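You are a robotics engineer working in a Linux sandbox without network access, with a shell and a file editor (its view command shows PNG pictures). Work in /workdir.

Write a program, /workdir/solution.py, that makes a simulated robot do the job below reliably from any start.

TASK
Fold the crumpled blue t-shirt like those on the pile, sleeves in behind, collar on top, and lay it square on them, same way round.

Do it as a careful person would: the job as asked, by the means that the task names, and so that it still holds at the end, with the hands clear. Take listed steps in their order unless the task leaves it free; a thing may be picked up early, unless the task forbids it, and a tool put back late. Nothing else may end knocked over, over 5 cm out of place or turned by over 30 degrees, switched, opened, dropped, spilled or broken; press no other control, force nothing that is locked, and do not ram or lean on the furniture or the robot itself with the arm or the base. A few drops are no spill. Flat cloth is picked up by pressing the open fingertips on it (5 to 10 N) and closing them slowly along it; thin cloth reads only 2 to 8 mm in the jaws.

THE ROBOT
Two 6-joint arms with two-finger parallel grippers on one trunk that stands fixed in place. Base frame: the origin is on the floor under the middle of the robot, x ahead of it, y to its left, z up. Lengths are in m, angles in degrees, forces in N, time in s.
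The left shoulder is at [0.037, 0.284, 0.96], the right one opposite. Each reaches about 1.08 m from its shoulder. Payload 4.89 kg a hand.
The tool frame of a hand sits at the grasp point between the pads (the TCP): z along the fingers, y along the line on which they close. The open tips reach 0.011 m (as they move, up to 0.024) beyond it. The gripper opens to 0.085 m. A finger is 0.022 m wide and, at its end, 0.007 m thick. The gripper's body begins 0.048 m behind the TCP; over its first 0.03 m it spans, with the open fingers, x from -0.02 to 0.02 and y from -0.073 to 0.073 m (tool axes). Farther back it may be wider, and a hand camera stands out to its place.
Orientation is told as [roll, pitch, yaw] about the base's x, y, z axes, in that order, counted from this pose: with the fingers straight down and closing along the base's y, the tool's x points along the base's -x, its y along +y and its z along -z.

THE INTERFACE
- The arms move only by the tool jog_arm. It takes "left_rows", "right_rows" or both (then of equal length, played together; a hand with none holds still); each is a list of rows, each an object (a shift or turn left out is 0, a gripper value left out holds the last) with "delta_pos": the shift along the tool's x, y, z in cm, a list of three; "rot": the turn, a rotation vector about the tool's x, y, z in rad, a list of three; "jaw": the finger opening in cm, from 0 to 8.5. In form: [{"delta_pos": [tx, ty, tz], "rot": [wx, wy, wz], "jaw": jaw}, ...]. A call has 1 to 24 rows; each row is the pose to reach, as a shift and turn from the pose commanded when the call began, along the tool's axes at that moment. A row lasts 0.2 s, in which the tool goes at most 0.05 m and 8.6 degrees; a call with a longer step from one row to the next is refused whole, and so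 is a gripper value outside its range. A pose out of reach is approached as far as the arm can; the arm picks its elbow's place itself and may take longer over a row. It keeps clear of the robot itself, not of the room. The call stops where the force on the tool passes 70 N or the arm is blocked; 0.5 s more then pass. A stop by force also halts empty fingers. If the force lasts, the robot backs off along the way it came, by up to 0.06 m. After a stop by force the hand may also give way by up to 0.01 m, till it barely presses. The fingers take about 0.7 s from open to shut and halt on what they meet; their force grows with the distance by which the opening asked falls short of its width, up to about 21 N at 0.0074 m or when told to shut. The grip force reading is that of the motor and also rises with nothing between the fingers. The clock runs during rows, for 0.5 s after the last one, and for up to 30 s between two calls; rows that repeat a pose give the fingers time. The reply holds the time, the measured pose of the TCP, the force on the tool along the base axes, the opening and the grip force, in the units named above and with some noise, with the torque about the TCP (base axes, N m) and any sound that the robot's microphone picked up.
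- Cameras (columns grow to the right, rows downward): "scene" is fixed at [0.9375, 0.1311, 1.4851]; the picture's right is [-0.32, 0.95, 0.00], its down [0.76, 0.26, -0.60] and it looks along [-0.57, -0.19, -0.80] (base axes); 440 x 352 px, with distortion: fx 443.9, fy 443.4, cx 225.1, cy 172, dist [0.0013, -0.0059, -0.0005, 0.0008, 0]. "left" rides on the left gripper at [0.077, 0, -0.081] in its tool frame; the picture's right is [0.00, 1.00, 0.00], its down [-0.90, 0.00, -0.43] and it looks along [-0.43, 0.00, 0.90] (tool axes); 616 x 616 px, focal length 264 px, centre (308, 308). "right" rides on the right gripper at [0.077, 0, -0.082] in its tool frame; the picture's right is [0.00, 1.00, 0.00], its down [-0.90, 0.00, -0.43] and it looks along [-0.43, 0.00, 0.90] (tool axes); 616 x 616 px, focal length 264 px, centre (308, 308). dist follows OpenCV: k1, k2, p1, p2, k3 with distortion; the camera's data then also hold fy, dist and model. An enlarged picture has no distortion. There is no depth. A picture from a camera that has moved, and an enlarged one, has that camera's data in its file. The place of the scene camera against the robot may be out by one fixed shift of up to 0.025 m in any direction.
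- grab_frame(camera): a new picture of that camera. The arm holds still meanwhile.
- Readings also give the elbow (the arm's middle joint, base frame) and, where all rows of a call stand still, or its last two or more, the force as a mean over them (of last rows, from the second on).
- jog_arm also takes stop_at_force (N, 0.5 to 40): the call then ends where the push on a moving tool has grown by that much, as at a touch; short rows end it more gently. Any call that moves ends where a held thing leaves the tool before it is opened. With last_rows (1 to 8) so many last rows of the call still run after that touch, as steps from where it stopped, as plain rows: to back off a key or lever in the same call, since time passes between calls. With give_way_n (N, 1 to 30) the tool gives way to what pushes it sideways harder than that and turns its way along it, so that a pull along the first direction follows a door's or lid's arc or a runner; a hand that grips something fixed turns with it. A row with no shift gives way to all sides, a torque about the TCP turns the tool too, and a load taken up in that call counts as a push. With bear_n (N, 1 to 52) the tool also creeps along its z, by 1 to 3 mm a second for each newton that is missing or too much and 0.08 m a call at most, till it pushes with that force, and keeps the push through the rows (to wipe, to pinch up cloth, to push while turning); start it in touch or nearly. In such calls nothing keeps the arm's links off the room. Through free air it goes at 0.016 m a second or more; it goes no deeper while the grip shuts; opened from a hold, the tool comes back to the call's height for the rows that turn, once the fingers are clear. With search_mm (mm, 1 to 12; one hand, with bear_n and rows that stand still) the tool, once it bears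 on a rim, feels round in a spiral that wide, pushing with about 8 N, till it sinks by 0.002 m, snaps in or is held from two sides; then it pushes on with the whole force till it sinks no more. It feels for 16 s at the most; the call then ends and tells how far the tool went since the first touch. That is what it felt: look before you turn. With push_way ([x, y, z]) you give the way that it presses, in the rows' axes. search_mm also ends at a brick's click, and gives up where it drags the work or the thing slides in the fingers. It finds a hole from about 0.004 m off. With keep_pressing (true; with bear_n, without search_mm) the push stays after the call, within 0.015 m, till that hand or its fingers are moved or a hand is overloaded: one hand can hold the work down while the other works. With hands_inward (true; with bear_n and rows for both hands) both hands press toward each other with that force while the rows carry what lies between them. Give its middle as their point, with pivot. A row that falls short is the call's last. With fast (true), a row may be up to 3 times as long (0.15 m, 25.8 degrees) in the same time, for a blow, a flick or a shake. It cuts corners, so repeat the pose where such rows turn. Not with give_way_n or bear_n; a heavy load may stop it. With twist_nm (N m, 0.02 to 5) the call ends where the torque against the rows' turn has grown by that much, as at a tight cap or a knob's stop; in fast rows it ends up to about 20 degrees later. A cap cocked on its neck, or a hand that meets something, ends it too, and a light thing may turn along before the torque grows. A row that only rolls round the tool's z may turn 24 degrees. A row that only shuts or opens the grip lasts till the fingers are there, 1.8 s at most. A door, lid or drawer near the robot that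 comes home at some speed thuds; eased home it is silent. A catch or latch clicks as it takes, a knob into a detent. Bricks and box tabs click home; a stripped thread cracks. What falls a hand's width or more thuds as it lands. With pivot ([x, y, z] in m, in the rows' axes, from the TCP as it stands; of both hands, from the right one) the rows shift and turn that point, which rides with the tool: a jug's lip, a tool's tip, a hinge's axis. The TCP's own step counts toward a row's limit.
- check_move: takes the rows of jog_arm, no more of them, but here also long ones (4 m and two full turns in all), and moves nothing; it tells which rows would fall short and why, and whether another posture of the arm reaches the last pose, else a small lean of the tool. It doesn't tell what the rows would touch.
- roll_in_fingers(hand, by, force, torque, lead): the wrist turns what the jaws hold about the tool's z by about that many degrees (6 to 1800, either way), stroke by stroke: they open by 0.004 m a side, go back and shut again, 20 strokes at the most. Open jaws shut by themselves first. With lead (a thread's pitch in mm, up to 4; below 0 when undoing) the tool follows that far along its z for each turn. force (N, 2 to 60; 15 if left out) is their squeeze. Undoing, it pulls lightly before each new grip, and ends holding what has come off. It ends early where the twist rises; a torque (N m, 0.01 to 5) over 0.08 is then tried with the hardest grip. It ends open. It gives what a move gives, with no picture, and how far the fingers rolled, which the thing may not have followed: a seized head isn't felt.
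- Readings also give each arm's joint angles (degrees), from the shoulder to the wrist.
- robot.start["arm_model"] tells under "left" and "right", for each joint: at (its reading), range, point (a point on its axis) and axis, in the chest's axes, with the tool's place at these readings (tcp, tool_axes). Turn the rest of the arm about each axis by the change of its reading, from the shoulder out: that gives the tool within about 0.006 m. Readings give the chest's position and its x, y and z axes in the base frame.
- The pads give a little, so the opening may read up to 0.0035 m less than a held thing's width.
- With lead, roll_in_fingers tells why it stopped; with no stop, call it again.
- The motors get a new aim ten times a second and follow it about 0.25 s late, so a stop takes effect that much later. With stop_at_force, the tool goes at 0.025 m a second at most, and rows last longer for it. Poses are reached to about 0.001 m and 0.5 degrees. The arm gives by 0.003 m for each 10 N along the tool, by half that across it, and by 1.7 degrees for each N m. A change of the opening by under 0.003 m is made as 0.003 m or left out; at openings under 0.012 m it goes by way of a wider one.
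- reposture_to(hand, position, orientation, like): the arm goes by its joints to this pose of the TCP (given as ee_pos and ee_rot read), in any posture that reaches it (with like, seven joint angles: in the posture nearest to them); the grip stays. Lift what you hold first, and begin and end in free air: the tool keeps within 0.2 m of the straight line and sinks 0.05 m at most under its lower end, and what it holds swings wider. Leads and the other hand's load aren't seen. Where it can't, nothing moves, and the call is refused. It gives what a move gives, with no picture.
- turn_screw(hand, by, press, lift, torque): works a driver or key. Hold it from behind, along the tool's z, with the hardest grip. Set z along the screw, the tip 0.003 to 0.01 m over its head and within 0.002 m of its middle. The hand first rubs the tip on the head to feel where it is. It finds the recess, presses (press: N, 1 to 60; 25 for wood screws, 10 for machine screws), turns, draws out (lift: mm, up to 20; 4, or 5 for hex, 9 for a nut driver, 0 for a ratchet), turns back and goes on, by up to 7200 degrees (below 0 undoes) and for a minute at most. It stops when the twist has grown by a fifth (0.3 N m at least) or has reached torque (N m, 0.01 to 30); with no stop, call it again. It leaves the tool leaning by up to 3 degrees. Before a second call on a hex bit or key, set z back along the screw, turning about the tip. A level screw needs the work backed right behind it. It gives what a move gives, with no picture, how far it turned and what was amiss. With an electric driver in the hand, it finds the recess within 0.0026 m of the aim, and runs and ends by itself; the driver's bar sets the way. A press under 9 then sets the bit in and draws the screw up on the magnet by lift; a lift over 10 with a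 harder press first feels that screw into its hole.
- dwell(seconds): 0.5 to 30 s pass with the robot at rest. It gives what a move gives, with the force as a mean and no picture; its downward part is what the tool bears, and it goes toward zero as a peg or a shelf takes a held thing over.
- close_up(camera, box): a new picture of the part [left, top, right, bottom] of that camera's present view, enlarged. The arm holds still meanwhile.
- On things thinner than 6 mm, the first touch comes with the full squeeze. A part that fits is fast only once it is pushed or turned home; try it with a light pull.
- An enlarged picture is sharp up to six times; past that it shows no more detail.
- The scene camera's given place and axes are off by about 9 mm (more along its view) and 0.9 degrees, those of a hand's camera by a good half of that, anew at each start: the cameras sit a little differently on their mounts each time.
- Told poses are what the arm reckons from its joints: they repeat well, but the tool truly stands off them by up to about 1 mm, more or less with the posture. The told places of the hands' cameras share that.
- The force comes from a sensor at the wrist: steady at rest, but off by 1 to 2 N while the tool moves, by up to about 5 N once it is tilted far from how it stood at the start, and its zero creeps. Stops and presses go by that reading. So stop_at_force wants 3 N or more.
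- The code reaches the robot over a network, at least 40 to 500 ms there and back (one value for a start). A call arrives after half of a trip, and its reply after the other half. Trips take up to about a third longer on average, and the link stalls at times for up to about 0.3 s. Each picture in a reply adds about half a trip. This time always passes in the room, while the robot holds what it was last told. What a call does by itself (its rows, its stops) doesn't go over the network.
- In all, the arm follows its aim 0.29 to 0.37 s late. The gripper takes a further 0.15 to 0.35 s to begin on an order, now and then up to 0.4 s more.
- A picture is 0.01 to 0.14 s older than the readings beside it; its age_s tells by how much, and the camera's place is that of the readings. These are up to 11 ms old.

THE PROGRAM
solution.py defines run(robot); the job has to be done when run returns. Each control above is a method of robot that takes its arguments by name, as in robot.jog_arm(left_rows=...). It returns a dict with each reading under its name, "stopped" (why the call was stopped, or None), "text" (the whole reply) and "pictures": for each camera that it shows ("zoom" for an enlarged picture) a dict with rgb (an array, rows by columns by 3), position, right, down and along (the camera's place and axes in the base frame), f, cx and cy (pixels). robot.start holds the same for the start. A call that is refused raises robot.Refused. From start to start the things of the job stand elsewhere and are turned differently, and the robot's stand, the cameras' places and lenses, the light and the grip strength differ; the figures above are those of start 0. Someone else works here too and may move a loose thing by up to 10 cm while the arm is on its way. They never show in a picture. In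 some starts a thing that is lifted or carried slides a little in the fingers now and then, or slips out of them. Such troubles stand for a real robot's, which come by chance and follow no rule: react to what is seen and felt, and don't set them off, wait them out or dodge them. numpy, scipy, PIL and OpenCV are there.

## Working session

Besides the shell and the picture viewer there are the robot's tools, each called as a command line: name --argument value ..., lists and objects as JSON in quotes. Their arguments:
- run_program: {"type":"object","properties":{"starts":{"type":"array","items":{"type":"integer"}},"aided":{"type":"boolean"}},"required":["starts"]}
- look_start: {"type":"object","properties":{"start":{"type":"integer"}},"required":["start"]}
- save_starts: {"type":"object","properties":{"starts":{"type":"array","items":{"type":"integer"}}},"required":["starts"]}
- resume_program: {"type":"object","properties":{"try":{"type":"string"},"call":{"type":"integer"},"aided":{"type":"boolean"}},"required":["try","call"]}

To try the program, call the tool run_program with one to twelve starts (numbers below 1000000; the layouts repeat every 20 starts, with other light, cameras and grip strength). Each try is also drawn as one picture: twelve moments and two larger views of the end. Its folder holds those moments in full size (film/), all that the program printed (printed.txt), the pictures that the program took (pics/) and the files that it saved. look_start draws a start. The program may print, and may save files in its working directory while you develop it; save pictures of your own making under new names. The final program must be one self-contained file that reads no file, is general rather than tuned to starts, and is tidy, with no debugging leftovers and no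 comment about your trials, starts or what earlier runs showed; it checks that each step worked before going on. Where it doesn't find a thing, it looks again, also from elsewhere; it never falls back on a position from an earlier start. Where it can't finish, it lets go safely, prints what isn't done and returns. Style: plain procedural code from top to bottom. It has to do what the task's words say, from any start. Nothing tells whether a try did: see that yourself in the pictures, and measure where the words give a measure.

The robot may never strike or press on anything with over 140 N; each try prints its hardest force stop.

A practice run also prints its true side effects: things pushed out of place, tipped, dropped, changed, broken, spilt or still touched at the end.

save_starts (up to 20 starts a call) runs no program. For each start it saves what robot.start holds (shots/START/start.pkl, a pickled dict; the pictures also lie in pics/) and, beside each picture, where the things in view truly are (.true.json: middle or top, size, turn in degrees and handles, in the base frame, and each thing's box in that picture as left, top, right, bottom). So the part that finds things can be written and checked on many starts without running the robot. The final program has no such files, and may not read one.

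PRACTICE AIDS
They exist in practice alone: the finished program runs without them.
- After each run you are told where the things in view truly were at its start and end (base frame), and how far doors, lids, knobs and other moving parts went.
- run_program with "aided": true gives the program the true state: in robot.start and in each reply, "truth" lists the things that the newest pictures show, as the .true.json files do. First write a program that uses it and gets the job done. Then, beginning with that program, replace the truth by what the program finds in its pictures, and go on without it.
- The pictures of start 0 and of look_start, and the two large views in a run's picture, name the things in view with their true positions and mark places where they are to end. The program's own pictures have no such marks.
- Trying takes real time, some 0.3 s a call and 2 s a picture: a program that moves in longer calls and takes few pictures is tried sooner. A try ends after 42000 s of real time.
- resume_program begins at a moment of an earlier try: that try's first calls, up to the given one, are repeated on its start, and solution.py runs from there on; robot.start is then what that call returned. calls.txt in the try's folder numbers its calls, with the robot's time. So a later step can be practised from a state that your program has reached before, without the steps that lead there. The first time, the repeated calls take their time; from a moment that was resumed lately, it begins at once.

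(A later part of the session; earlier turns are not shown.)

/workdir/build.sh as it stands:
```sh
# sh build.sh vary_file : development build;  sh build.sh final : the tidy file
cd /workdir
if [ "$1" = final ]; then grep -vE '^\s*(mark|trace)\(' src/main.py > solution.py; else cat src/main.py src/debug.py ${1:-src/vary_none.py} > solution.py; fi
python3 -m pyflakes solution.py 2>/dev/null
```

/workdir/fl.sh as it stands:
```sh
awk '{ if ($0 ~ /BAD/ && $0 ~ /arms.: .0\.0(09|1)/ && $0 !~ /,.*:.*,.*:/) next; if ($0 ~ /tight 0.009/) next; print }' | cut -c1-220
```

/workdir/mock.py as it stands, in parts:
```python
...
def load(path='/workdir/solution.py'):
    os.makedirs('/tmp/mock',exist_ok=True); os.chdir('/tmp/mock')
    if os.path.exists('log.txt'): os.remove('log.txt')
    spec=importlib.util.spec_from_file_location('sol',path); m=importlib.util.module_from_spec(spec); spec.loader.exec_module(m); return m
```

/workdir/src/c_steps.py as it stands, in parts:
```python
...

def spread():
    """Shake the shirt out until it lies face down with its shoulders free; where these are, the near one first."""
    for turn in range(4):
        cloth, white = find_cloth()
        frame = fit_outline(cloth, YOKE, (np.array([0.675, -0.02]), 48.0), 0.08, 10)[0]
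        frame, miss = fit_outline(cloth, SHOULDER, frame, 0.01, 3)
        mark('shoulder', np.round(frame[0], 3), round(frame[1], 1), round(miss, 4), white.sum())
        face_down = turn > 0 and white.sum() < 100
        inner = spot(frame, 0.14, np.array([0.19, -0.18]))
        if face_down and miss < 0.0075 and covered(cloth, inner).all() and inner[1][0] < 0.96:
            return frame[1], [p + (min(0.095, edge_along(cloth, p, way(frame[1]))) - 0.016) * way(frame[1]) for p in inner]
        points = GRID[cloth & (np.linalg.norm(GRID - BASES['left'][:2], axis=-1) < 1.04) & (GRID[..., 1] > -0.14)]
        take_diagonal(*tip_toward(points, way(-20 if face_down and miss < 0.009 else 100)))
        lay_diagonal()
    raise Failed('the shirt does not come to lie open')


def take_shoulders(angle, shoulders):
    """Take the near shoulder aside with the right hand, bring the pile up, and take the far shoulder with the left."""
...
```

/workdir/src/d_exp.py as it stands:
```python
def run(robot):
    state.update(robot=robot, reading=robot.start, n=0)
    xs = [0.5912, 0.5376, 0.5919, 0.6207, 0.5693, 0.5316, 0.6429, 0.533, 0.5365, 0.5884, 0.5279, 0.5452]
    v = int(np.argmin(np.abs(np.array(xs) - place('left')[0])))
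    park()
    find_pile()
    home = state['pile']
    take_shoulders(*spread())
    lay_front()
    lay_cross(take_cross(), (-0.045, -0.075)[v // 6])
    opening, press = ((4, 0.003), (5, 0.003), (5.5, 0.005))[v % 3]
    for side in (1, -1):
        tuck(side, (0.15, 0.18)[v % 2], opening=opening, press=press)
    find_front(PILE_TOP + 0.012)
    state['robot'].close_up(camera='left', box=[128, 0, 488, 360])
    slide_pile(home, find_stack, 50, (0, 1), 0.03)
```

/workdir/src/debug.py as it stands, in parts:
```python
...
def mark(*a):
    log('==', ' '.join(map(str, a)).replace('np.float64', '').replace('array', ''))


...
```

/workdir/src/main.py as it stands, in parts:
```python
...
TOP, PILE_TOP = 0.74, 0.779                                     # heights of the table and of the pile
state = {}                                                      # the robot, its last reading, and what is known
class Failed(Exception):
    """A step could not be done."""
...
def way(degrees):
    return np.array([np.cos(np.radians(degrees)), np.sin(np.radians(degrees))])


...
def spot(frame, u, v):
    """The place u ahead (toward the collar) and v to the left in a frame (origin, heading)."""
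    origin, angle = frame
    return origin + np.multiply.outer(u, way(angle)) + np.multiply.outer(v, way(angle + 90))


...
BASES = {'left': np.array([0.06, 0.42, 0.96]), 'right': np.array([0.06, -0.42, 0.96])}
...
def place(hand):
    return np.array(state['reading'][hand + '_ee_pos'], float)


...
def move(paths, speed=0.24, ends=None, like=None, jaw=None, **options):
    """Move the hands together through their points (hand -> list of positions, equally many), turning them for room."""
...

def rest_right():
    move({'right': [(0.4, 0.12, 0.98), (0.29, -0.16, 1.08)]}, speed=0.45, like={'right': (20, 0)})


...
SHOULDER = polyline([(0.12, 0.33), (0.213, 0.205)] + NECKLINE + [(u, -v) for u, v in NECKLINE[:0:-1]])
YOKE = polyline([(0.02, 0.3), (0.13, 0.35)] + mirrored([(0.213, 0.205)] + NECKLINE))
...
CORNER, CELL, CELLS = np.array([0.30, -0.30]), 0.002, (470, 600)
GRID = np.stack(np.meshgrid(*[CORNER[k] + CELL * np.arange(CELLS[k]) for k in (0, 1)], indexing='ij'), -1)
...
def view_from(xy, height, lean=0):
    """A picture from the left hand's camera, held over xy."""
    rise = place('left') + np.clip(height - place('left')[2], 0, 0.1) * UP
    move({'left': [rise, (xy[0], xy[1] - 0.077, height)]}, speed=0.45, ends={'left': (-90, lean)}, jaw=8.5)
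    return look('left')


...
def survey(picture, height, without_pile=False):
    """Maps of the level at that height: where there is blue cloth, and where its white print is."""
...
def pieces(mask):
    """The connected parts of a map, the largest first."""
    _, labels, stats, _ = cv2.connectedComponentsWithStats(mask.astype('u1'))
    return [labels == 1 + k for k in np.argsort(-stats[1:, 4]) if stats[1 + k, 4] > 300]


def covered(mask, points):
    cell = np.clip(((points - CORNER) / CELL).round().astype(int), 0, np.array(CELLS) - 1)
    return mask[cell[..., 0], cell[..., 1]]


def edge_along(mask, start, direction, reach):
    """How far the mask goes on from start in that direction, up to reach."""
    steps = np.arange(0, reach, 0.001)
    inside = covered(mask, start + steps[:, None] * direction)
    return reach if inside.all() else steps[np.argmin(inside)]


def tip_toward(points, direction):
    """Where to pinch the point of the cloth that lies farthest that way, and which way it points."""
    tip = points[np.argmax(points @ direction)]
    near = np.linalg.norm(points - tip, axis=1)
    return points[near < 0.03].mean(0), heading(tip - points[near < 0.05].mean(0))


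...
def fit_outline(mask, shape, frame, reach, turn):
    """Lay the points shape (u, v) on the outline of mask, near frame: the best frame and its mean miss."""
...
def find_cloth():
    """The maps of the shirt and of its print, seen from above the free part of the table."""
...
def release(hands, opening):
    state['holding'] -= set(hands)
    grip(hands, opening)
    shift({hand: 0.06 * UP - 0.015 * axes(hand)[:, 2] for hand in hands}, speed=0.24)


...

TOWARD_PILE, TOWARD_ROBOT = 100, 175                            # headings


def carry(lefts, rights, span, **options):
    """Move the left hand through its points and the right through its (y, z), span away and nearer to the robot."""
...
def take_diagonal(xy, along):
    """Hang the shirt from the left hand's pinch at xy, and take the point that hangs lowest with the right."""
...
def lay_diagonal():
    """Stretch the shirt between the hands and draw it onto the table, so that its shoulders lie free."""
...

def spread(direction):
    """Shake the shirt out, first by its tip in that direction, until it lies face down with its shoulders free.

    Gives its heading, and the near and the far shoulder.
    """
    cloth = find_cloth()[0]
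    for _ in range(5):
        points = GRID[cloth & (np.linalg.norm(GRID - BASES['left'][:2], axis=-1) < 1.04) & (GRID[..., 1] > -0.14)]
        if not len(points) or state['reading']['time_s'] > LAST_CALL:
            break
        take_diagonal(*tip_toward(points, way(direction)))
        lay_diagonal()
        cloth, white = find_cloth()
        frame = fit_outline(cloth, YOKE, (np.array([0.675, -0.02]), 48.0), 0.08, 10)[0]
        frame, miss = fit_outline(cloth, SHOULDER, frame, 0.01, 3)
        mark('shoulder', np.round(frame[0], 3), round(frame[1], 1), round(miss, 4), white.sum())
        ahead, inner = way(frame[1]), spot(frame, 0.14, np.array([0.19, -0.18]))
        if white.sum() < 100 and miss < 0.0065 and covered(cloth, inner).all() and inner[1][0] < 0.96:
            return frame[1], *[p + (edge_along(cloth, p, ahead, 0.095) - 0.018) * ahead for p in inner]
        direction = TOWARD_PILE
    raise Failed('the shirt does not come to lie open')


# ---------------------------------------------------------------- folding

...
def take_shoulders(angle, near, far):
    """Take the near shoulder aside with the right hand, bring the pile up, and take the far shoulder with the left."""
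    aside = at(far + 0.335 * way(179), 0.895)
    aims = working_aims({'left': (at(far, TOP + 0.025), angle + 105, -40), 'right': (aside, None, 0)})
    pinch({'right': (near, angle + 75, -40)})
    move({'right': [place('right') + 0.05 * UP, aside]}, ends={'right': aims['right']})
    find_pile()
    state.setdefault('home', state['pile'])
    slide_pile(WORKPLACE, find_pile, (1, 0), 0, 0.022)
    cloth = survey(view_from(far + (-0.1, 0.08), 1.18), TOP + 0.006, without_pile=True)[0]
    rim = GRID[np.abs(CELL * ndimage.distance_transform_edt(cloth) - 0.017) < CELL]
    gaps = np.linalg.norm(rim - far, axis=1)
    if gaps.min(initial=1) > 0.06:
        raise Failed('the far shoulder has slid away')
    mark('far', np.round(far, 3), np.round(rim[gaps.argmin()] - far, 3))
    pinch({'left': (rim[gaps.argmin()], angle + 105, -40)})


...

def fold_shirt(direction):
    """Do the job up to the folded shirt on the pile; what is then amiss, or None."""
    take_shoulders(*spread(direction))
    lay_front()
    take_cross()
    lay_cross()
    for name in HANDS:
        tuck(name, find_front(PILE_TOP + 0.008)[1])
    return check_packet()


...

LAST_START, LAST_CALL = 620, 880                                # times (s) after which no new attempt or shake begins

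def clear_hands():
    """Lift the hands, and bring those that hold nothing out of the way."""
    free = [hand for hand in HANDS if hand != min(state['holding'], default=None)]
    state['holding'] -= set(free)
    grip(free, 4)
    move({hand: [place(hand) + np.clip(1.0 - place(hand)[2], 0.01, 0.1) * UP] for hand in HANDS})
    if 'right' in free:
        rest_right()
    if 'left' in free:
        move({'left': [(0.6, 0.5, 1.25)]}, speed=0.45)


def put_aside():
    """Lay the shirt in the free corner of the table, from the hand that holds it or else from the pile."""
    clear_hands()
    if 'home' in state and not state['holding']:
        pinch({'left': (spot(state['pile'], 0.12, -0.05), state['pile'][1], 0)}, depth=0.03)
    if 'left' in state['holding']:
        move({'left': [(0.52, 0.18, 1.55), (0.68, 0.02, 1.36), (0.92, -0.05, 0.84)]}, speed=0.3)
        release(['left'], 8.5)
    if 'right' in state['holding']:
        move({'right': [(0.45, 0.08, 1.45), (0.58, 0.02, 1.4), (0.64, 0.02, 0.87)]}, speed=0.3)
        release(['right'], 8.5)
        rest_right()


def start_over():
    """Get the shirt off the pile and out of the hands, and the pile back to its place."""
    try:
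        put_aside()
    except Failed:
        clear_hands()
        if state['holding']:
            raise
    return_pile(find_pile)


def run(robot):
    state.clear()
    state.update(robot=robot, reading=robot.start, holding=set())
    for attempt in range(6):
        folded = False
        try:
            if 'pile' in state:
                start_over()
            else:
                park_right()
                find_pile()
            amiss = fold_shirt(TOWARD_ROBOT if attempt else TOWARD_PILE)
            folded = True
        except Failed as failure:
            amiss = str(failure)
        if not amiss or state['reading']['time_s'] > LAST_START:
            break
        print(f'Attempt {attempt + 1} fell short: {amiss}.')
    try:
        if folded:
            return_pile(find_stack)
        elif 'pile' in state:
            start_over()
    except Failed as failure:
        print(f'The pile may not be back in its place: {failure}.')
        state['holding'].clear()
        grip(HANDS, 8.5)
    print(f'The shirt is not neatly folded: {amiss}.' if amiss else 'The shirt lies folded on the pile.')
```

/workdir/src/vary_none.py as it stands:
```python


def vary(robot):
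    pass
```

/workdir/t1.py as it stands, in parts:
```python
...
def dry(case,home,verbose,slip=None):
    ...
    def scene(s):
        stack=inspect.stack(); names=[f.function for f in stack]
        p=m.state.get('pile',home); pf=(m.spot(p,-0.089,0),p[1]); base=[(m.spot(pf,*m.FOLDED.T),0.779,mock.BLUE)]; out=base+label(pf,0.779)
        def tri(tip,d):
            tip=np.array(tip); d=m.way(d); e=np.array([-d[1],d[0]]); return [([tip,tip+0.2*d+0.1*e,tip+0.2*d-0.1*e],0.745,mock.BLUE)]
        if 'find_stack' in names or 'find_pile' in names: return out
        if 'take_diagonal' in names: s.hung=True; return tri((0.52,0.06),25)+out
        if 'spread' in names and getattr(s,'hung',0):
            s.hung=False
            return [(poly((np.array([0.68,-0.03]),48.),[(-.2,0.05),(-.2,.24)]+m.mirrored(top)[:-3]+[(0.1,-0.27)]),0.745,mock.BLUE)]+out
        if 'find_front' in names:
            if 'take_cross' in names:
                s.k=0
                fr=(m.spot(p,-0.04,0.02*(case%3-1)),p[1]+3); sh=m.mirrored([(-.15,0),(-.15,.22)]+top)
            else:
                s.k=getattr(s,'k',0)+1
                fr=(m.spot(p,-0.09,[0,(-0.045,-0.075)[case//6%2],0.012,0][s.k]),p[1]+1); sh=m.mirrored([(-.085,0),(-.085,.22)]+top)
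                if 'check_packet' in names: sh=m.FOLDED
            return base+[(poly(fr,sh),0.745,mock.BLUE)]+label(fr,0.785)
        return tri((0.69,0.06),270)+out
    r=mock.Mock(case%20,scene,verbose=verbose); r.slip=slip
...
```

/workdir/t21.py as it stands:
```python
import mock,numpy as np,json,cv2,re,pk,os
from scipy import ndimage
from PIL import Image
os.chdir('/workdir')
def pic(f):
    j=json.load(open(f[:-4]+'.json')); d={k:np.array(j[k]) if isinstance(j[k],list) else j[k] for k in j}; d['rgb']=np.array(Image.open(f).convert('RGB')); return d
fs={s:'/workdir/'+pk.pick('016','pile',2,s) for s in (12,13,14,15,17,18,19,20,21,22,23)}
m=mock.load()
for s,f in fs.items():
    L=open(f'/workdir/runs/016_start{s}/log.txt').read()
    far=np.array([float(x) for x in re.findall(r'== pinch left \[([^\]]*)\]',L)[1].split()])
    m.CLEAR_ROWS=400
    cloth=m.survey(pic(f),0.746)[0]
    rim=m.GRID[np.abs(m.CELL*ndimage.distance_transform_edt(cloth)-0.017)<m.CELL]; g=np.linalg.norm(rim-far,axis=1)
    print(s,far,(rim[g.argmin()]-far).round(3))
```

```bash
cd /workdir && python3 - <<'E'
s=open('src/main.py').read()
def rep(a,b):
    global s
    assert s.count(a)==1,(a,s.count(a))
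    s=s.replace(a,b)
i=s.index('def spread('); j=s.index('# ---------------------------------------------------------------- folding')
s=s[:i]+'''def spread():
    """Shake the shirt out until it lies face down with its shoulders free: its heading, and the near and the far shoulder."""
    while True:
        cloth, white = find_cloth()
        frame = fit_outline(cloth, YOKE, (np.array([0.675, -0.02]), 48.0), 0.08, 10)[0]
        frame, miss = fit_outline(cloth, SHOULDER, frame, 0.01, 3)
        mark('shoulder', np.round(frame[0], 3), round(frame[1], 1), round(miss, 4), white.sum())
        ahead, inner = way(frame[1]), spot(frame, 0.14, np.array([0.19, -0.18]))
        if white.sum() < 100 and miss < 0.0065 and covered(cloth, inner).all() and inner[1][0] < 0.96:
            return frame[1], *[p + (edge_along(cloth, p, ahead, 0.095) - 0.018) * ahead for p in inner]
        points = GRID[cloth & (np.linalg.norm(GRID - BASES['left'][:2], axis=-1) < 1.04) & (GRID[..., 1] > -0.14)]
        if not len(points) or state['reading']['time_s'] > LAST_SHAKE:
            raise Failed('the shirt does not come to lie open')
        take_diagonal(*tip_toward(points, way(state.pop('tail', 100))))
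        lay_diagonal()


'''+s[j:]
rep('''TOWARD_PILE, TOWARD_ROBOT = 100, 175                            # headings


''','')
rep("def fold_shirt(direction):","def fold_shirt():")
rep("spread(direction))","spread())")
rep("fold_shirt(TOWARD_ROBOT if attempt else TOWARD_PILE)","fold_shirt()")
rep("LAST_START, LAST_CALL = 620, 880   ","LAST_START, LAST_SHAKE = 620, 880  ")
i=s.index("    if 'left' in state['holding']:\n        move({'left': [(0.52"); j=s.index('def start_over')
s=s[:i]+'''    paths = {'left': [(0.48, 0.12, 1.55), (0.56, 0.03, 1.4), (0.98, -0.02, 1.08), (0.96, -0.04, 0.84)],
             'right': [(0.44, 0.06, 1.48), (0.5, 0.04, 1.34), (0.78, 0.05, 1.05), (0.78, 0.05, 0.85)]}
    for hand in list(state['holding']):
        move({hand: paths[hand]})
        release([hand], 8.5)
        rest_right()
        state['tail'] = 175


'''+s[j:]
rep('"""Lay the shirt in the free corner of the table, from the hand that holds it or else from the pile."""','"""Lay the shirt on the free part of the table, tail toward the robot, from the hand that holds it or from the pile."""')
rep('''def rest_right():
    move(''','''def rest_right():
    if place('right')[0] > 0.32 or place('right')[1] > -0.1:
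        move(''')
rep('''    if 'right' in free:
        rest_right()''','''    if 'right' in free:
        rest_right()''')
open('src/main.py','w').write(s)
s=open('t1.py').read()
open('t1.py','w').write(s)
E
sh build.sh; cat > t22.py <<'E'
exec(open('/workdir/t21.py').read().split('fs=')[0])
fs={s:'/workdir/runs/016_start%d/pics/'%s+sorted(f for f in os.listdir('/workdir/runs/016_start%d/pics'%s) if f.endswith('.png') and not f.startswith('000'))[1] for s in range(12,24)}
m=mock.load()
for s,f in fs.items():
    cloth=m.pieces(m.survey(pic(f),0.746)[0]&(m.GRID[...,1]<0.3))[0]
    frame = m.fit_outline(cloth, m.YOKE, (np.array([0.675, -0.02]), 48.0), 0.08, 10)[0]
    frame, miss = m.fit_outline(cloth, m.SHOULDER, frame, 0.01, 3); print(s,round(miss,4),end='; ')
E
python3 -W ignore t22.py; echo; python3 -W ignore t1.py 1 0 2>&1 | head -64 | cut -c1-150;  python3 -W ignore t1.py 0 0:lay_front:1:left 1:lay_front:1:right 2:tuck:1:left 0:lay_diagonal:3:left 1:take_diagonal:1:left 2>&1 | sh fl.sh
```

```text
12 0.0169; 13 0.0155; 14 0.0153; 15 0.0153; 16 0.0153; 17 0.0156; 18 0.0174; 19 0.0154; 20 0.0156; 21 0.0158; 22 0.0154; 23 0.0154; 
1 t=2 3 r[ 0.32 -0.23  1.06](0,0) BAD {'right panel': (0.003, 0)}
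2 t=3 3 r[ 0.28 -0.2   1.1 ](20,0) 
3 t=5 7 l[0.72 0.47 1.22](-90,0) 
5 t=8 5 l[0.68 0.16 1.28](-90,11) 
7 t=10 7 l[0.69 0.04 0.78](-80,0) 
8 t=13 5 l[0.69 0.04 0.76](-80,0) 
9 t=15 6 l[0.69 0.04 0.75](-80,0) 
10 t=17 1 l[0.69 0.04 0.75](-80,0) 
11 t=20 1 l[0.69 0.04 0.77](-80,0) 
12 t=23 14 l[0.48 0.18 1.56](-60,40) r[ 0.3  -0.22  1.12](20,0) 
13 t=29 23 l[0.97 0.27 1.02](-10,60) r[0.42 0.1  1.1 ](30,15) 
15 t=31 6 r[0.53 0.07 0.78](10,20) 
16 t=34 5 r[0.53 0.07 0.76](10,20) 
17 t=36 6 r[0.53 0.07 0.76](10,20) 
18 t=38 1 r[0.53 0.07 0.76](10,20) 
19 t=41 1 r[0.53 0.07 0.77](10,20) 
20 t=43 8 l[0.94 0.38 1.2 ](-20,40) r[0.41 0.14 1.18](50,40) 
21 t=46 6 r[0.3  0.09 1.18](50,40) 
22 t=48 6 l[0.92 0.58 1.3 ](-30,50) r[0.32 0.26 1.28](50,40) 
23 t=52 14 l[ 0.94 -0.07  0.79](-30,30) r[ 0.27 -0.11  0.88](50,10) 
24 t=54 1 l[ 0.94 -0.07  0.79](-30,30) r[ 0.27 -0.11  0.88](50,10) 
25 t=56 2 l[ 0.93 -0.07  0.87](-30,30) r[ 0.26 -0.11  0.95](50,10) 
26 t=58 8 l[0.68 0.16 1.28](-90,11) 
28 t=62 12 r[0.67 0.26 0.78](-40,20) 
29 t=64 5 r[0.67 0.26 0.76](-40,20) 
30 t=67 6 r[0.67 0.26 0.76](-40,20) 
31 t=69 1 r[0.67 0.26 0.76](-40,20) 
32 t=71 1 r[0.67 0.26 0.77](-40,20) 
33 t=75 13 r[0.62 0.01 0.89](0,80) 
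34 t=76 4 l[0.7  0.44 1.22](-90,0) 
36 t=79 6 l[0.7  0.7  0.83](-93,0) 
37 t=84 23 l[0.69 0.51 0.83](-89,0) 
38 t=86 6 l[0.7  0.25 1.22](-90,0) 
40 t=90 9 l[0.92 0.34 0.83](1,0) 
41 t=94 16 l[0.83 0.34 0.83](2,0) 
42 t=96 7 l[0.61 0.25 1.22](-90,0) 
Attempt 1 fell short: the arms find no way with room.
44 t=99 1 l[0.61 0.25 1.22](-90,0) 
45 t=100 4 l[0.61 0.25 1.23](-90,0) r[0.62 0.01 0.99](-10,70) 
46 t=102 3 l[0.6  0.5  1.25](-90,0) 
47 t=106 14 r[0.49 0.04 1.36](-27,50) 
48 t=109 14 r[0.78 0.05 0.85](-30,60) 
49 t=112 1 r[0.78 0.05 0.85](-30,60) 
50 t=113 2 r[0.77 0.06 0.92](-30,60) 
51 t=116 10 r[ 0.29 -0.16  1.08](20,0) 
52 t=117 3 l[0.61 0.25 1.22](-90,0) 
54 t=120 9 l[0.39 0.33 0.83](2,10) 
55 t=125 17 l[0.49 0.34 0.83](0,10) 
56 t=127 8 l[0.71 0.25 1.22](-90,0) 
58 t=130 6 l[0.7  0.15 0.83](-90,-20) 
59 t=135 23 l[0.7  0.33 0.83](-93,-20) 
60 t=137 6 l[0.71 0.44 1.22](-90,0) 
62 t=140 5 l[0.68 0.16 1.28](-90,11) 
64 t=143 12 l[ 0.62 -0.12  0.78](30,-20) 
65 t=146 5 l[ 0.62 -0.12  0.76](30,-20) 
66 t=148 6 l[ 0.62 -0.12  0.76](30,-20) 
67 t=150 1 l[ 0.62 -0.12  0.76](30,-20) 
68 t=153 1 l[ 0.62 -0.12  0.77](30,-20) 
69 t=156 14 l[0.48 0.18 1.56](20,40) r[ 0.3  -0.22  1.12](20,0) 
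70 t=162 23 l[0.97 0.27 1.02](-10,60) r[0.42 0.1  1.1 ](30,15) 
72 t=164 6 r[0.53 0.07 0.78](10,20) 
73 t=167 5 r[0.53 0.07 0.76](10,20) 
74 t=169 6 r[0.53 0.07 0.76](10,20) 
75 t=172 1 r[0.53 0.07 0.76](10,20) 
1 t=2 3 r[ 0.32 -0.23  1.06](0,0) BAD {'right panel': (0.003, 0)}
Attempt 1 fell short: the arms find no way with room.
Attempt 2 fell short: the arms find no way with room.
Attempt 3 fell short: the arms find no way with room.
Attempt 4 fell short: the arms find no way with room.
The shirt is not neatly folded: the arms find no way with room.
case 0 ['lay_front', '1', 'left'] think 24 t 676
== tight -0.188 1
== FAILED the arms find no way with room
== tight -0.186 1
== FAILED the arms find no way with room
== tight -0.188 1
== FAILED the arms find no way with room
== tight -0.186 1
== FAILED the arms find no way with room
== tight -0.186 1
== FAILED the arms find no way with room
Attempt 1 fell short: the arms find no way with room.
Attempt 2 fell short: the arms find no way with room.
Attempt 3 fell short: the arms find no way with room.
Attempt 4 fell short: the arms find no way with room.
The shirt is not neatly folded: the arms find no way with room.
case 1 ['lay_front', '1', 'right'] think 30 t 785
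== tight -0.186 1
== FAILED the arms find no way with room
== tight -0.186 1
== FAILED the arms find no way with room
== tight -0.188 1
== FAILED the arms find no way with room
== tight -0.188 1
== FAILED the arms find no way with room
== tight -0.186 1
== FAILED the arms find no way with room
Attempt 1 fell short: the arms find no way with room.
Attempt 2 fell short: the arms find no way with room.
Attempt 3 fell short: the arms find no way with room.
Attempt 4 fell short: the arms find no way with room.
The shirt is not neatly folded: the arms find no way with room.
case 2 ['tuck', '1', 'left'] think 25 t 686
== tight -0.186 1
== FAILED the arms find no way with room
== tight -0.186 1
== FAILED the arms find no way with room
== tight -0.188 1
== FAILED the arms find no way with room
== tight -0.186 1
== FAILED the arms find no way with room
== tight -0.186 1
== FAILED the arms find no way with room
1 t=2 3 r[ 0.32 -0.23  1.06](0,0) BAD {'right panel': (0.003, 0)}
Attempt 1 fell short: the cloth slipped out of the fingers.
Attempt 2 fell short: the arms find no way with room.
Attempt 3 fell short: the arms find no way with room.
Attempt 4 fell short: the arms find no way with room.
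Attempt 5 fell short: the arms find no way with room.
The shirt is not neatly folded: the arms find no way with room.
case 0 ['lay_diagonal', '3', 'left'] think 26 t 686
== FAILED the cloth slipped out of the fingers
== tight -0.186 1
== FAILED the arms find no way with room
== tight -0.188 1
== FAILED the arms find no way with room
== tight -0.188 1
== FAILED the arms find no way with room
== tight -0.186 1
== FAILED the arms find no way with room
== tight -0.188 1
== FAILED the arms find no way with room
Attempt 1 fell short: the cloth slipped out of the fingers.
Attempt 2 fell short: the arms find no way with room.
Attempt 3 fell short: the arms find no way with room.
Attempt 4 fell short: the arms find no way with room.
Attempt 5 fell short: the arms find no way with room.
The shirt is not neatly folded: the arms find no way with room.
case 1 ['take_diagonal', '1', 'left'] think 30 t 807
== FAILED the cloth slipped out of the fingers
== tight -0.186 1
== FAILED the arms find no way with room
== tight -0.186 1
== FAILED the arms find no way with room
== tight -0.188 1
== FAILED the arms find no way with room
== tight -0.186 1
== FAILED the arms find no way with room
== tight -0.186 1
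== FAILED the arms find no way with room
```

```bash
cd /workdir && python3 - <<'E'
s=open('src/main.py').read()
def rep(a,b):
    global s
    assert s.count(a)==1,(a,s.count(a))
    s=s.replace(a,b)
rep('''    cloth = survey(view_from(far + (-0.1, 0.08), 1.18), TOP + 0.006, without_pile=True)[0]
    rim = GRID[np.abs(CELL * ndimage.distance_transform_edt(cloth) - 0.017) < CELL]
''','''    rim = GRID[np.abs(CELL * ndimage.distance_transform_edt(find_cloth()[0]) - 0.017) < CELL]
''')
open('src/main.py','w').write(s)
s=open('t1.py').read()
rep("if 'spread' in names and getattr(s,'hung',0):","if 'take_shoulders' in names or 'spread' in names and getattr(s,'hung',0):")
rep("return tri((0.69,0.06),270)+out","return (tri((0.53,0.03),0) if 'tail' in m.state else tri((0.69,0.06),270))+out")
open('t1.py','w').write(s)
E
sh build.sh; python3 -W ignore t1.py 1 0 2>&1 | sed -n 38,48p | cut -c1-150;  python3 -W ignore t1.py 0 0:lay_front:1:left 1:lay_front:1:right 2:tuck:1:left 0:lay_diagonal:3:left 1:take_diagonal:1:left 2>&1 | sh fl.sh
```

```text
46 t=101 9 l[0.95 0.01 0.78](-30,20) 
47 t=104 5 l[0.95 0.01 0.76](-30,20) 
48 t=106 6 l[0.95 0.01 0.76](-30,20) 
49 t=108 1 l[0.95 0.01 0.76](-30,20) 
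50 t=110 1 l[0.95 0.01 0.77](-30,20) 
51 t=114 13 l[0.83 0.21 1.28](50,40) r[0.55 0.11 1.28](26,57) 
52 t=117 12 l[0.34 0.49 1.34](100,0) r[0.34 0.16 1.34](60,30) 
53 t=120 4 r[0.34 0.09 1.34](60,30) 
54 t=124 18 l[0.76 0.52 0.82](100,0) r[0.76 0.13 0.82](-10,40) 
55 t=126 1 l[0.76 0.52 0.82](100,0) r[0.76 0.13 0.82](-10,40) 
56 t=128 2 l[0.76 0.52 0.89](100,0) r[0.75 0.13 0.89](-10,40) 
1 t=2 3 r[ 0.32 -0.23  1.06](0,0) BAD {'right panel': (0.003, 0)}
Attempt 1 fell short: the cloth slipped out of the fingers.
The shirt lies folded on the pile.
case 0 ['lay_front', '1', 'left'] think 16 t 418
== FAILED the cloth slipped out of the fingers
Attempt 1 fell short: the cloth slipped out of the fingers.
The shirt lies folded on the pile.
case 1 ['lay_front', '1', 'right'] think 17 t 465
== FAILED the cloth slipped out of the fingers
Attempt 1 fell short: the cloth slipped out of the fingers.
The shirt lies folded on the pile.
case 2 ['tuck', '1', 'left'] think 18 t 506
== FAILED the cloth slipped out of the fingers
1 t=2 3 r[ 0.32 -0.23  1.06](0,0) BAD {'right panel': (0.003, 0)}
Attempt 1 fell short: the cloth slipped out of the fingers.
The shirt lies folded on the pile.
case 0 ['lay_diagonal', '3', 'left'] think 10 t 276
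== FAILED the cloth slipped out of the fingers
Attempt 1 fell short: the cloth slipped out of the fingers.
The shirt lies folded on the pile.
case 1 ['take_diagonal', '1', 'left'] think 12 t 316
== FAILED the cloth slipped out of the fingers
```

```bash
cd /workdir && ls runs | sed 's/_start.*//' | sort -u | tail -3 && sed -n '/^def pinch/,/^def release/p;/^def take_diagonal/,/^def abreast/p' src/main.py
```

```text
014
015
016
def pinch(spots, opening=3.5, press=0.002, depth=0.0, enough=0.0016):
    """Pinch up the cloth at the spots (hand -> xy, heading that the jaws close across, yaw wished).

    The cloth may lie depth high. A hand whose catch is not thick enough tries again, wider and harder.
    """
    aims = working_aims({hand: (at(xy, ground(xy) + 0.025), along, yaw) for hand, (xy, along, yaw) in spots.items()})
    frames = {hand: aimed(*aim) for hand, aim in aims.items()}
    touch = {hand: at(spots[hand][0], TOP) - TIP * f[:, 2] + 0.011 * abs(f[2, 0]) * UP for hand, f in frames.items()}
    above = {hand: ground(xy, 0.08) - TOP + depth + 0.012 for hand, (xy, _, _) in spots.items()}
    paths = {hand: [p + (above[hand] + 0.06) * UP, p + above[hand] * UP] for hand, p in touch.items()}
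    if 'right' in spots and place('right')[0] < 0.35:
        for hand, p in touch.items():
            paths[hand].insert(0, (0.42, max(p[1], 0.1), 0.98) if hand == 'right' else (place(hand) + p) / 2 + 0.05 * UP)
    move(paths, speed=0.4, ends=aims, like=aims, jaw=opening)
    hands = list(spots)
    for least in (enough, 0.0016, 0.0005):
        for hand in hands:
            heights = np.arange(place(hand)[2] - touch[hand][2] - 0.004, -0.0101, -0.004)
            play({hand: [(touch[hand] + height * UP, frames[hand]) for height in heights]}, stop_at_force=4)
            mark('pinch', hand, np.round(spots[hand][0], 3), aims[hand], 'z %.4f' % (place(hand)[2] - touch[hand][2]))
        gather(hands, opening, press)
        shift({hand: 0.014 * UP for hand in hands}, speed=0.07)
        mark('held', *[(hand, width(hand), state['reading'][hand + '_gripper_force']) for hand in hands])
        state['holding'] |= {hand for hand in hands if least < width(hand) < 0.025}
        hands = [hand for hand in hands if hand not in state['holding']]
        if not hands:
            return
        opening, press = opening + 0.6, press + 0.0005
        grip(hands, opening)
    raise Failed('the fingers caught no cloth')


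def release(hands, opening):
def take_diagonal(xy, along):
    """Hang the shirt from the left hand's pinch at xy, and take the point that hangs lowest with the right."""
    pinch({'left': (xy, along, -30)}, opening=3, press=0.0015)
    move({'left': [(0.6, 0.16, 1.2), (0.48, 0.18, 1.56)], 'right': [place('right'), (0.3, -0.22, 1.12)]}, speed=0.32)
    drag = [(0.58, 0.2, 1.41), (0.85, 0.25, 1.18), (1.1, 0.29, 1.1), (0.97, 0.27, 1.02)]
    move({'left': drag, 'right': [place('right')] * 2 + [(0.42, 0.1, 1.1)] * 2}, ends={'right': (30, 15)})
    tail = pieces(survey(look('right'), TOP + 0.006, without_pile=True)[0])
    if not tail:
        move({'right': [(0.5, 0.1, 1.12)]}, ends={'right': (30, 40)})
        tail = pieces(survey(look('right'), TOP + 0.006, without_pile=True)[0])
    if not tail:
        raise Failed('the end of the hanging shirt is not to be seen')
    pinch({'right': (*tip_toward(GRID[tail[0]], way(205)), 40)}, press=0.0015)


def lay_diagonal():
    """Stretch the shirt between the hands and draw it onto the table, so that its shoulders lie free."""
    carry([(0.96, 0.3, 1.08), (0.94, 0.38, 1.2)], [(0.13, 0.95), (0.14, 1.18)], min(0.6, span_now() + 0.04), speed=0.32)
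    span = stretch(0.78) - 0.02
    far = 0.975 - 0.7 * max(0, 0.73 - span)
    carry([(0.92, 0.58, 1.3)], [(0.26, 1.28)], span)
    carry([(far - 0.015, 0.29, 1.1), (far, -0.07, 0.795)], [(0.08, 1.08), (-0.11, 0.88)], span, speed=0.3)
    release(HANDS, 8.5)


def spread():
    """Shake the shirt out until it lies face down with its shoulders free: its heading, and the near and the far shoulder."""
    while True:
        cloth, white = find_cloth()
        frame = fit_outline(cloth, YOKE, (np.array([0.675, -0.02]), 48.0), 0.08, 10)[0]
        frame, miss = fit_outline(cloth, SHOULDER, frame, 0.01, 3)
        mark('shoulder', np.round(frame[0], 3), round(frame[1], 1), round(miss, 4), white.sum())
        ahead, inner = way(frame[1]), spot(frame, 0.14, np.array([0.19, -0.18]))
        if white.sum() < 100 and miss < 0.0065 and covered(cloth, inner).all() and inner[1][0] < 0.96:
            return frame[1], *[p + (edge_along(cloth, p, ahead, 0.095) - 0.018) * ahead for p in inner]
        points = GRID[cloth & (np.linalg.norm(GRID - BASES['left'][:2], axis=-1) < 1.04) & (GRID[..., 1] > -0.14)]
        if not len(points) or state['reading']['time_s'] > LAST_SHAKE:
            raise Failed('the shirt does not come to lie open')
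        take_diagonal(*tip_toward(points, way(state.pop('tail', 100))))
        lay_diagonal()


# ---------------------------------------------------------------- folding

CROSS = -0.085                                                  # the cross fold, in the frame of the print
NEAR = -0.171                                                   # where it is laid, in the frame of the pile

# For each side: how far its fold lies from the middle of the print, and in the frame of the
# pile, how far ahead the left hand takes it and how far out it is laid.
SIDE_FOLDS = {'left': (0.125, 0.097, 0.133), 'right': (0.152, 0.087, 0.128)}


def take_shoulders(angle, near, far):
    """Take the near shoulder aside with the right hand, bring the pile up, and take the far shoulder with the left."""
    aside = at(far + 0.335 * way(179), 0.895)
    aims = working_aims({'left': (at(far, TOP + 0.025), angle + 105, -40), 'right': (aside, None, 0)})
    pinch({'right': (near, angle + 75, -40)})
    move({'right': [place('right') + 0.05 * UP, aside]}, ends={'right': aims['right']})
    find_pile()
    state.setdefault('home', state['pile'])
    slide_pile(WORKPLACE, find_pile, (1, 0), 0, 0.022)
    rim = GRID[np.abs(CELL * ndimage.distance_transform_edt(find_cloth()[0]) - 0.017) < CELL]
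    gaps = np.linalg.norm(rim - far, axis=1)
    if gaps.min(initial=1) > 0.06:
        raise Failed('the far shoulder has slid away')
    mark('far', np.round(far, 3), np.round(rim[gaps.argmin()] - far, 3))
    pinch({'left': (rim[gaps.argmin()], angle + 105, -40)})


def abreast(x, z, span):
```

```bash
cd /workdir && ls && cat build.sh && cat src/vary016.py && cat src/vary_none.py && wc -l src/*.py solution.py
```

```text
base.py
build.sh
exp.py
fl.sh
fling2d.py
hem.py
kin.py
marks.sh
meas.py
mock.py
mont.py
pair.py
pics
pk.py
plan.py
pv.py
pv2.py
rounds.py
runs
shots
sm.sh
solution.py
src
start0
t1.py
t10.py
t11.py
t12.py
t13.py
t14.py
t15.py
t16.py
t17.py
t18.py
t19.py
t2.py
t20.py
t21.py
t22.py
t3.py
t4.out
t4.py
t5.py
t6.py
t7.py
t8.py
t9.py
tails.py
tl.py
util.py
v
# sh build.sh vary_file : development build;  sh build.sh final : the tidy file
cd /workdir
if [ "$1" = final ]; then grep -vE '^\s*(mark|trace)\(' src/main.py > solution.py; else cat src/main.py src/debug.py ${1:-src/vary_none.py} > solution.py; fi
python3 -m pyflakes solution.py 2>/dev/null


def vary(robot):
    global CROSS_PINCH, TUCK_PINCH, CUT, jog, take_cross
    import inspect
    xs = np.array([0.6122, 0.5398, 0.6724, 0.5773, 0.5153, 0.6408, 0.5466, 0.6815, 0.5912, 0.5376, 0.5919, 0.6207])
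    k = int(np.abs(xs - robot.start['left_ee_pos'][0]).argmin())
    CUT = 420
    if k < 8:
        CROSS_PINCH = [(4.5, 0.003), (5.5, 0.003)][k % 2]
        TUCK_PINCH = [(5.5, 0.005), (6.5, 0.004)][k // 2 % 2]
        SIDE_FOLDS['right'] = (0.152, [0.075, 0.095][k // 4], 0.128)
        mark('variant', k, CROSS_PINCH, TUCK_PINCH, SIDE_FOLDS['right'])
        return
    where, nth, hand = [('lay_front', 2, 'left'), ('lay_diagonal', 3, 'right'), ('lay_cross', 2, 'right'), ('take_cross', 0, None)][k - 8]
    mark('variant', k, where, nth, hand)
    plain, count = jog, [0]
    if hand is None:
        old = take_cross

        def take_cross():
            count[0] += 1
            if count[0] == 1:
                find_front(PILE_TOP + 0.004)
                raise Failed('forced')
            old()
        return

    def jog(rows, **options):
        out = plain(rows, **options)
        if where in [f.function for f in inspect.stack()] and count[0] < nth:
            count[0] += 1
            if count[0] == nth:
                plain({hand: [{'jaw': 3}]})
                state['holding'].discard(hand)
                raise Failed('forced slip')
        return out


def vary(robot):
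    pass
   249 src/a_motion.py
   140 src/b_vision.py
   110 src/c_exp.py
   353 src/c_steps.py
   298 src/c_steps_008.py
   296 src/c_steps_010.py
   320 src/c_steps_011.py
   334 src/c_steps_012.py
   352 src/c_steps_013.py
   362 src/c_steps_014.py
   353 src/c_steps_015.py
    18 src/d_exp.py
    71 src/debug.py
    47 src/e_push.py
   899 src/main.py
   811 src/solution_015.py
    37 src/vary016.py
     4 src/vary_none.py
    51 src/z_debug.py
   974 solution.py
  6079 total
```

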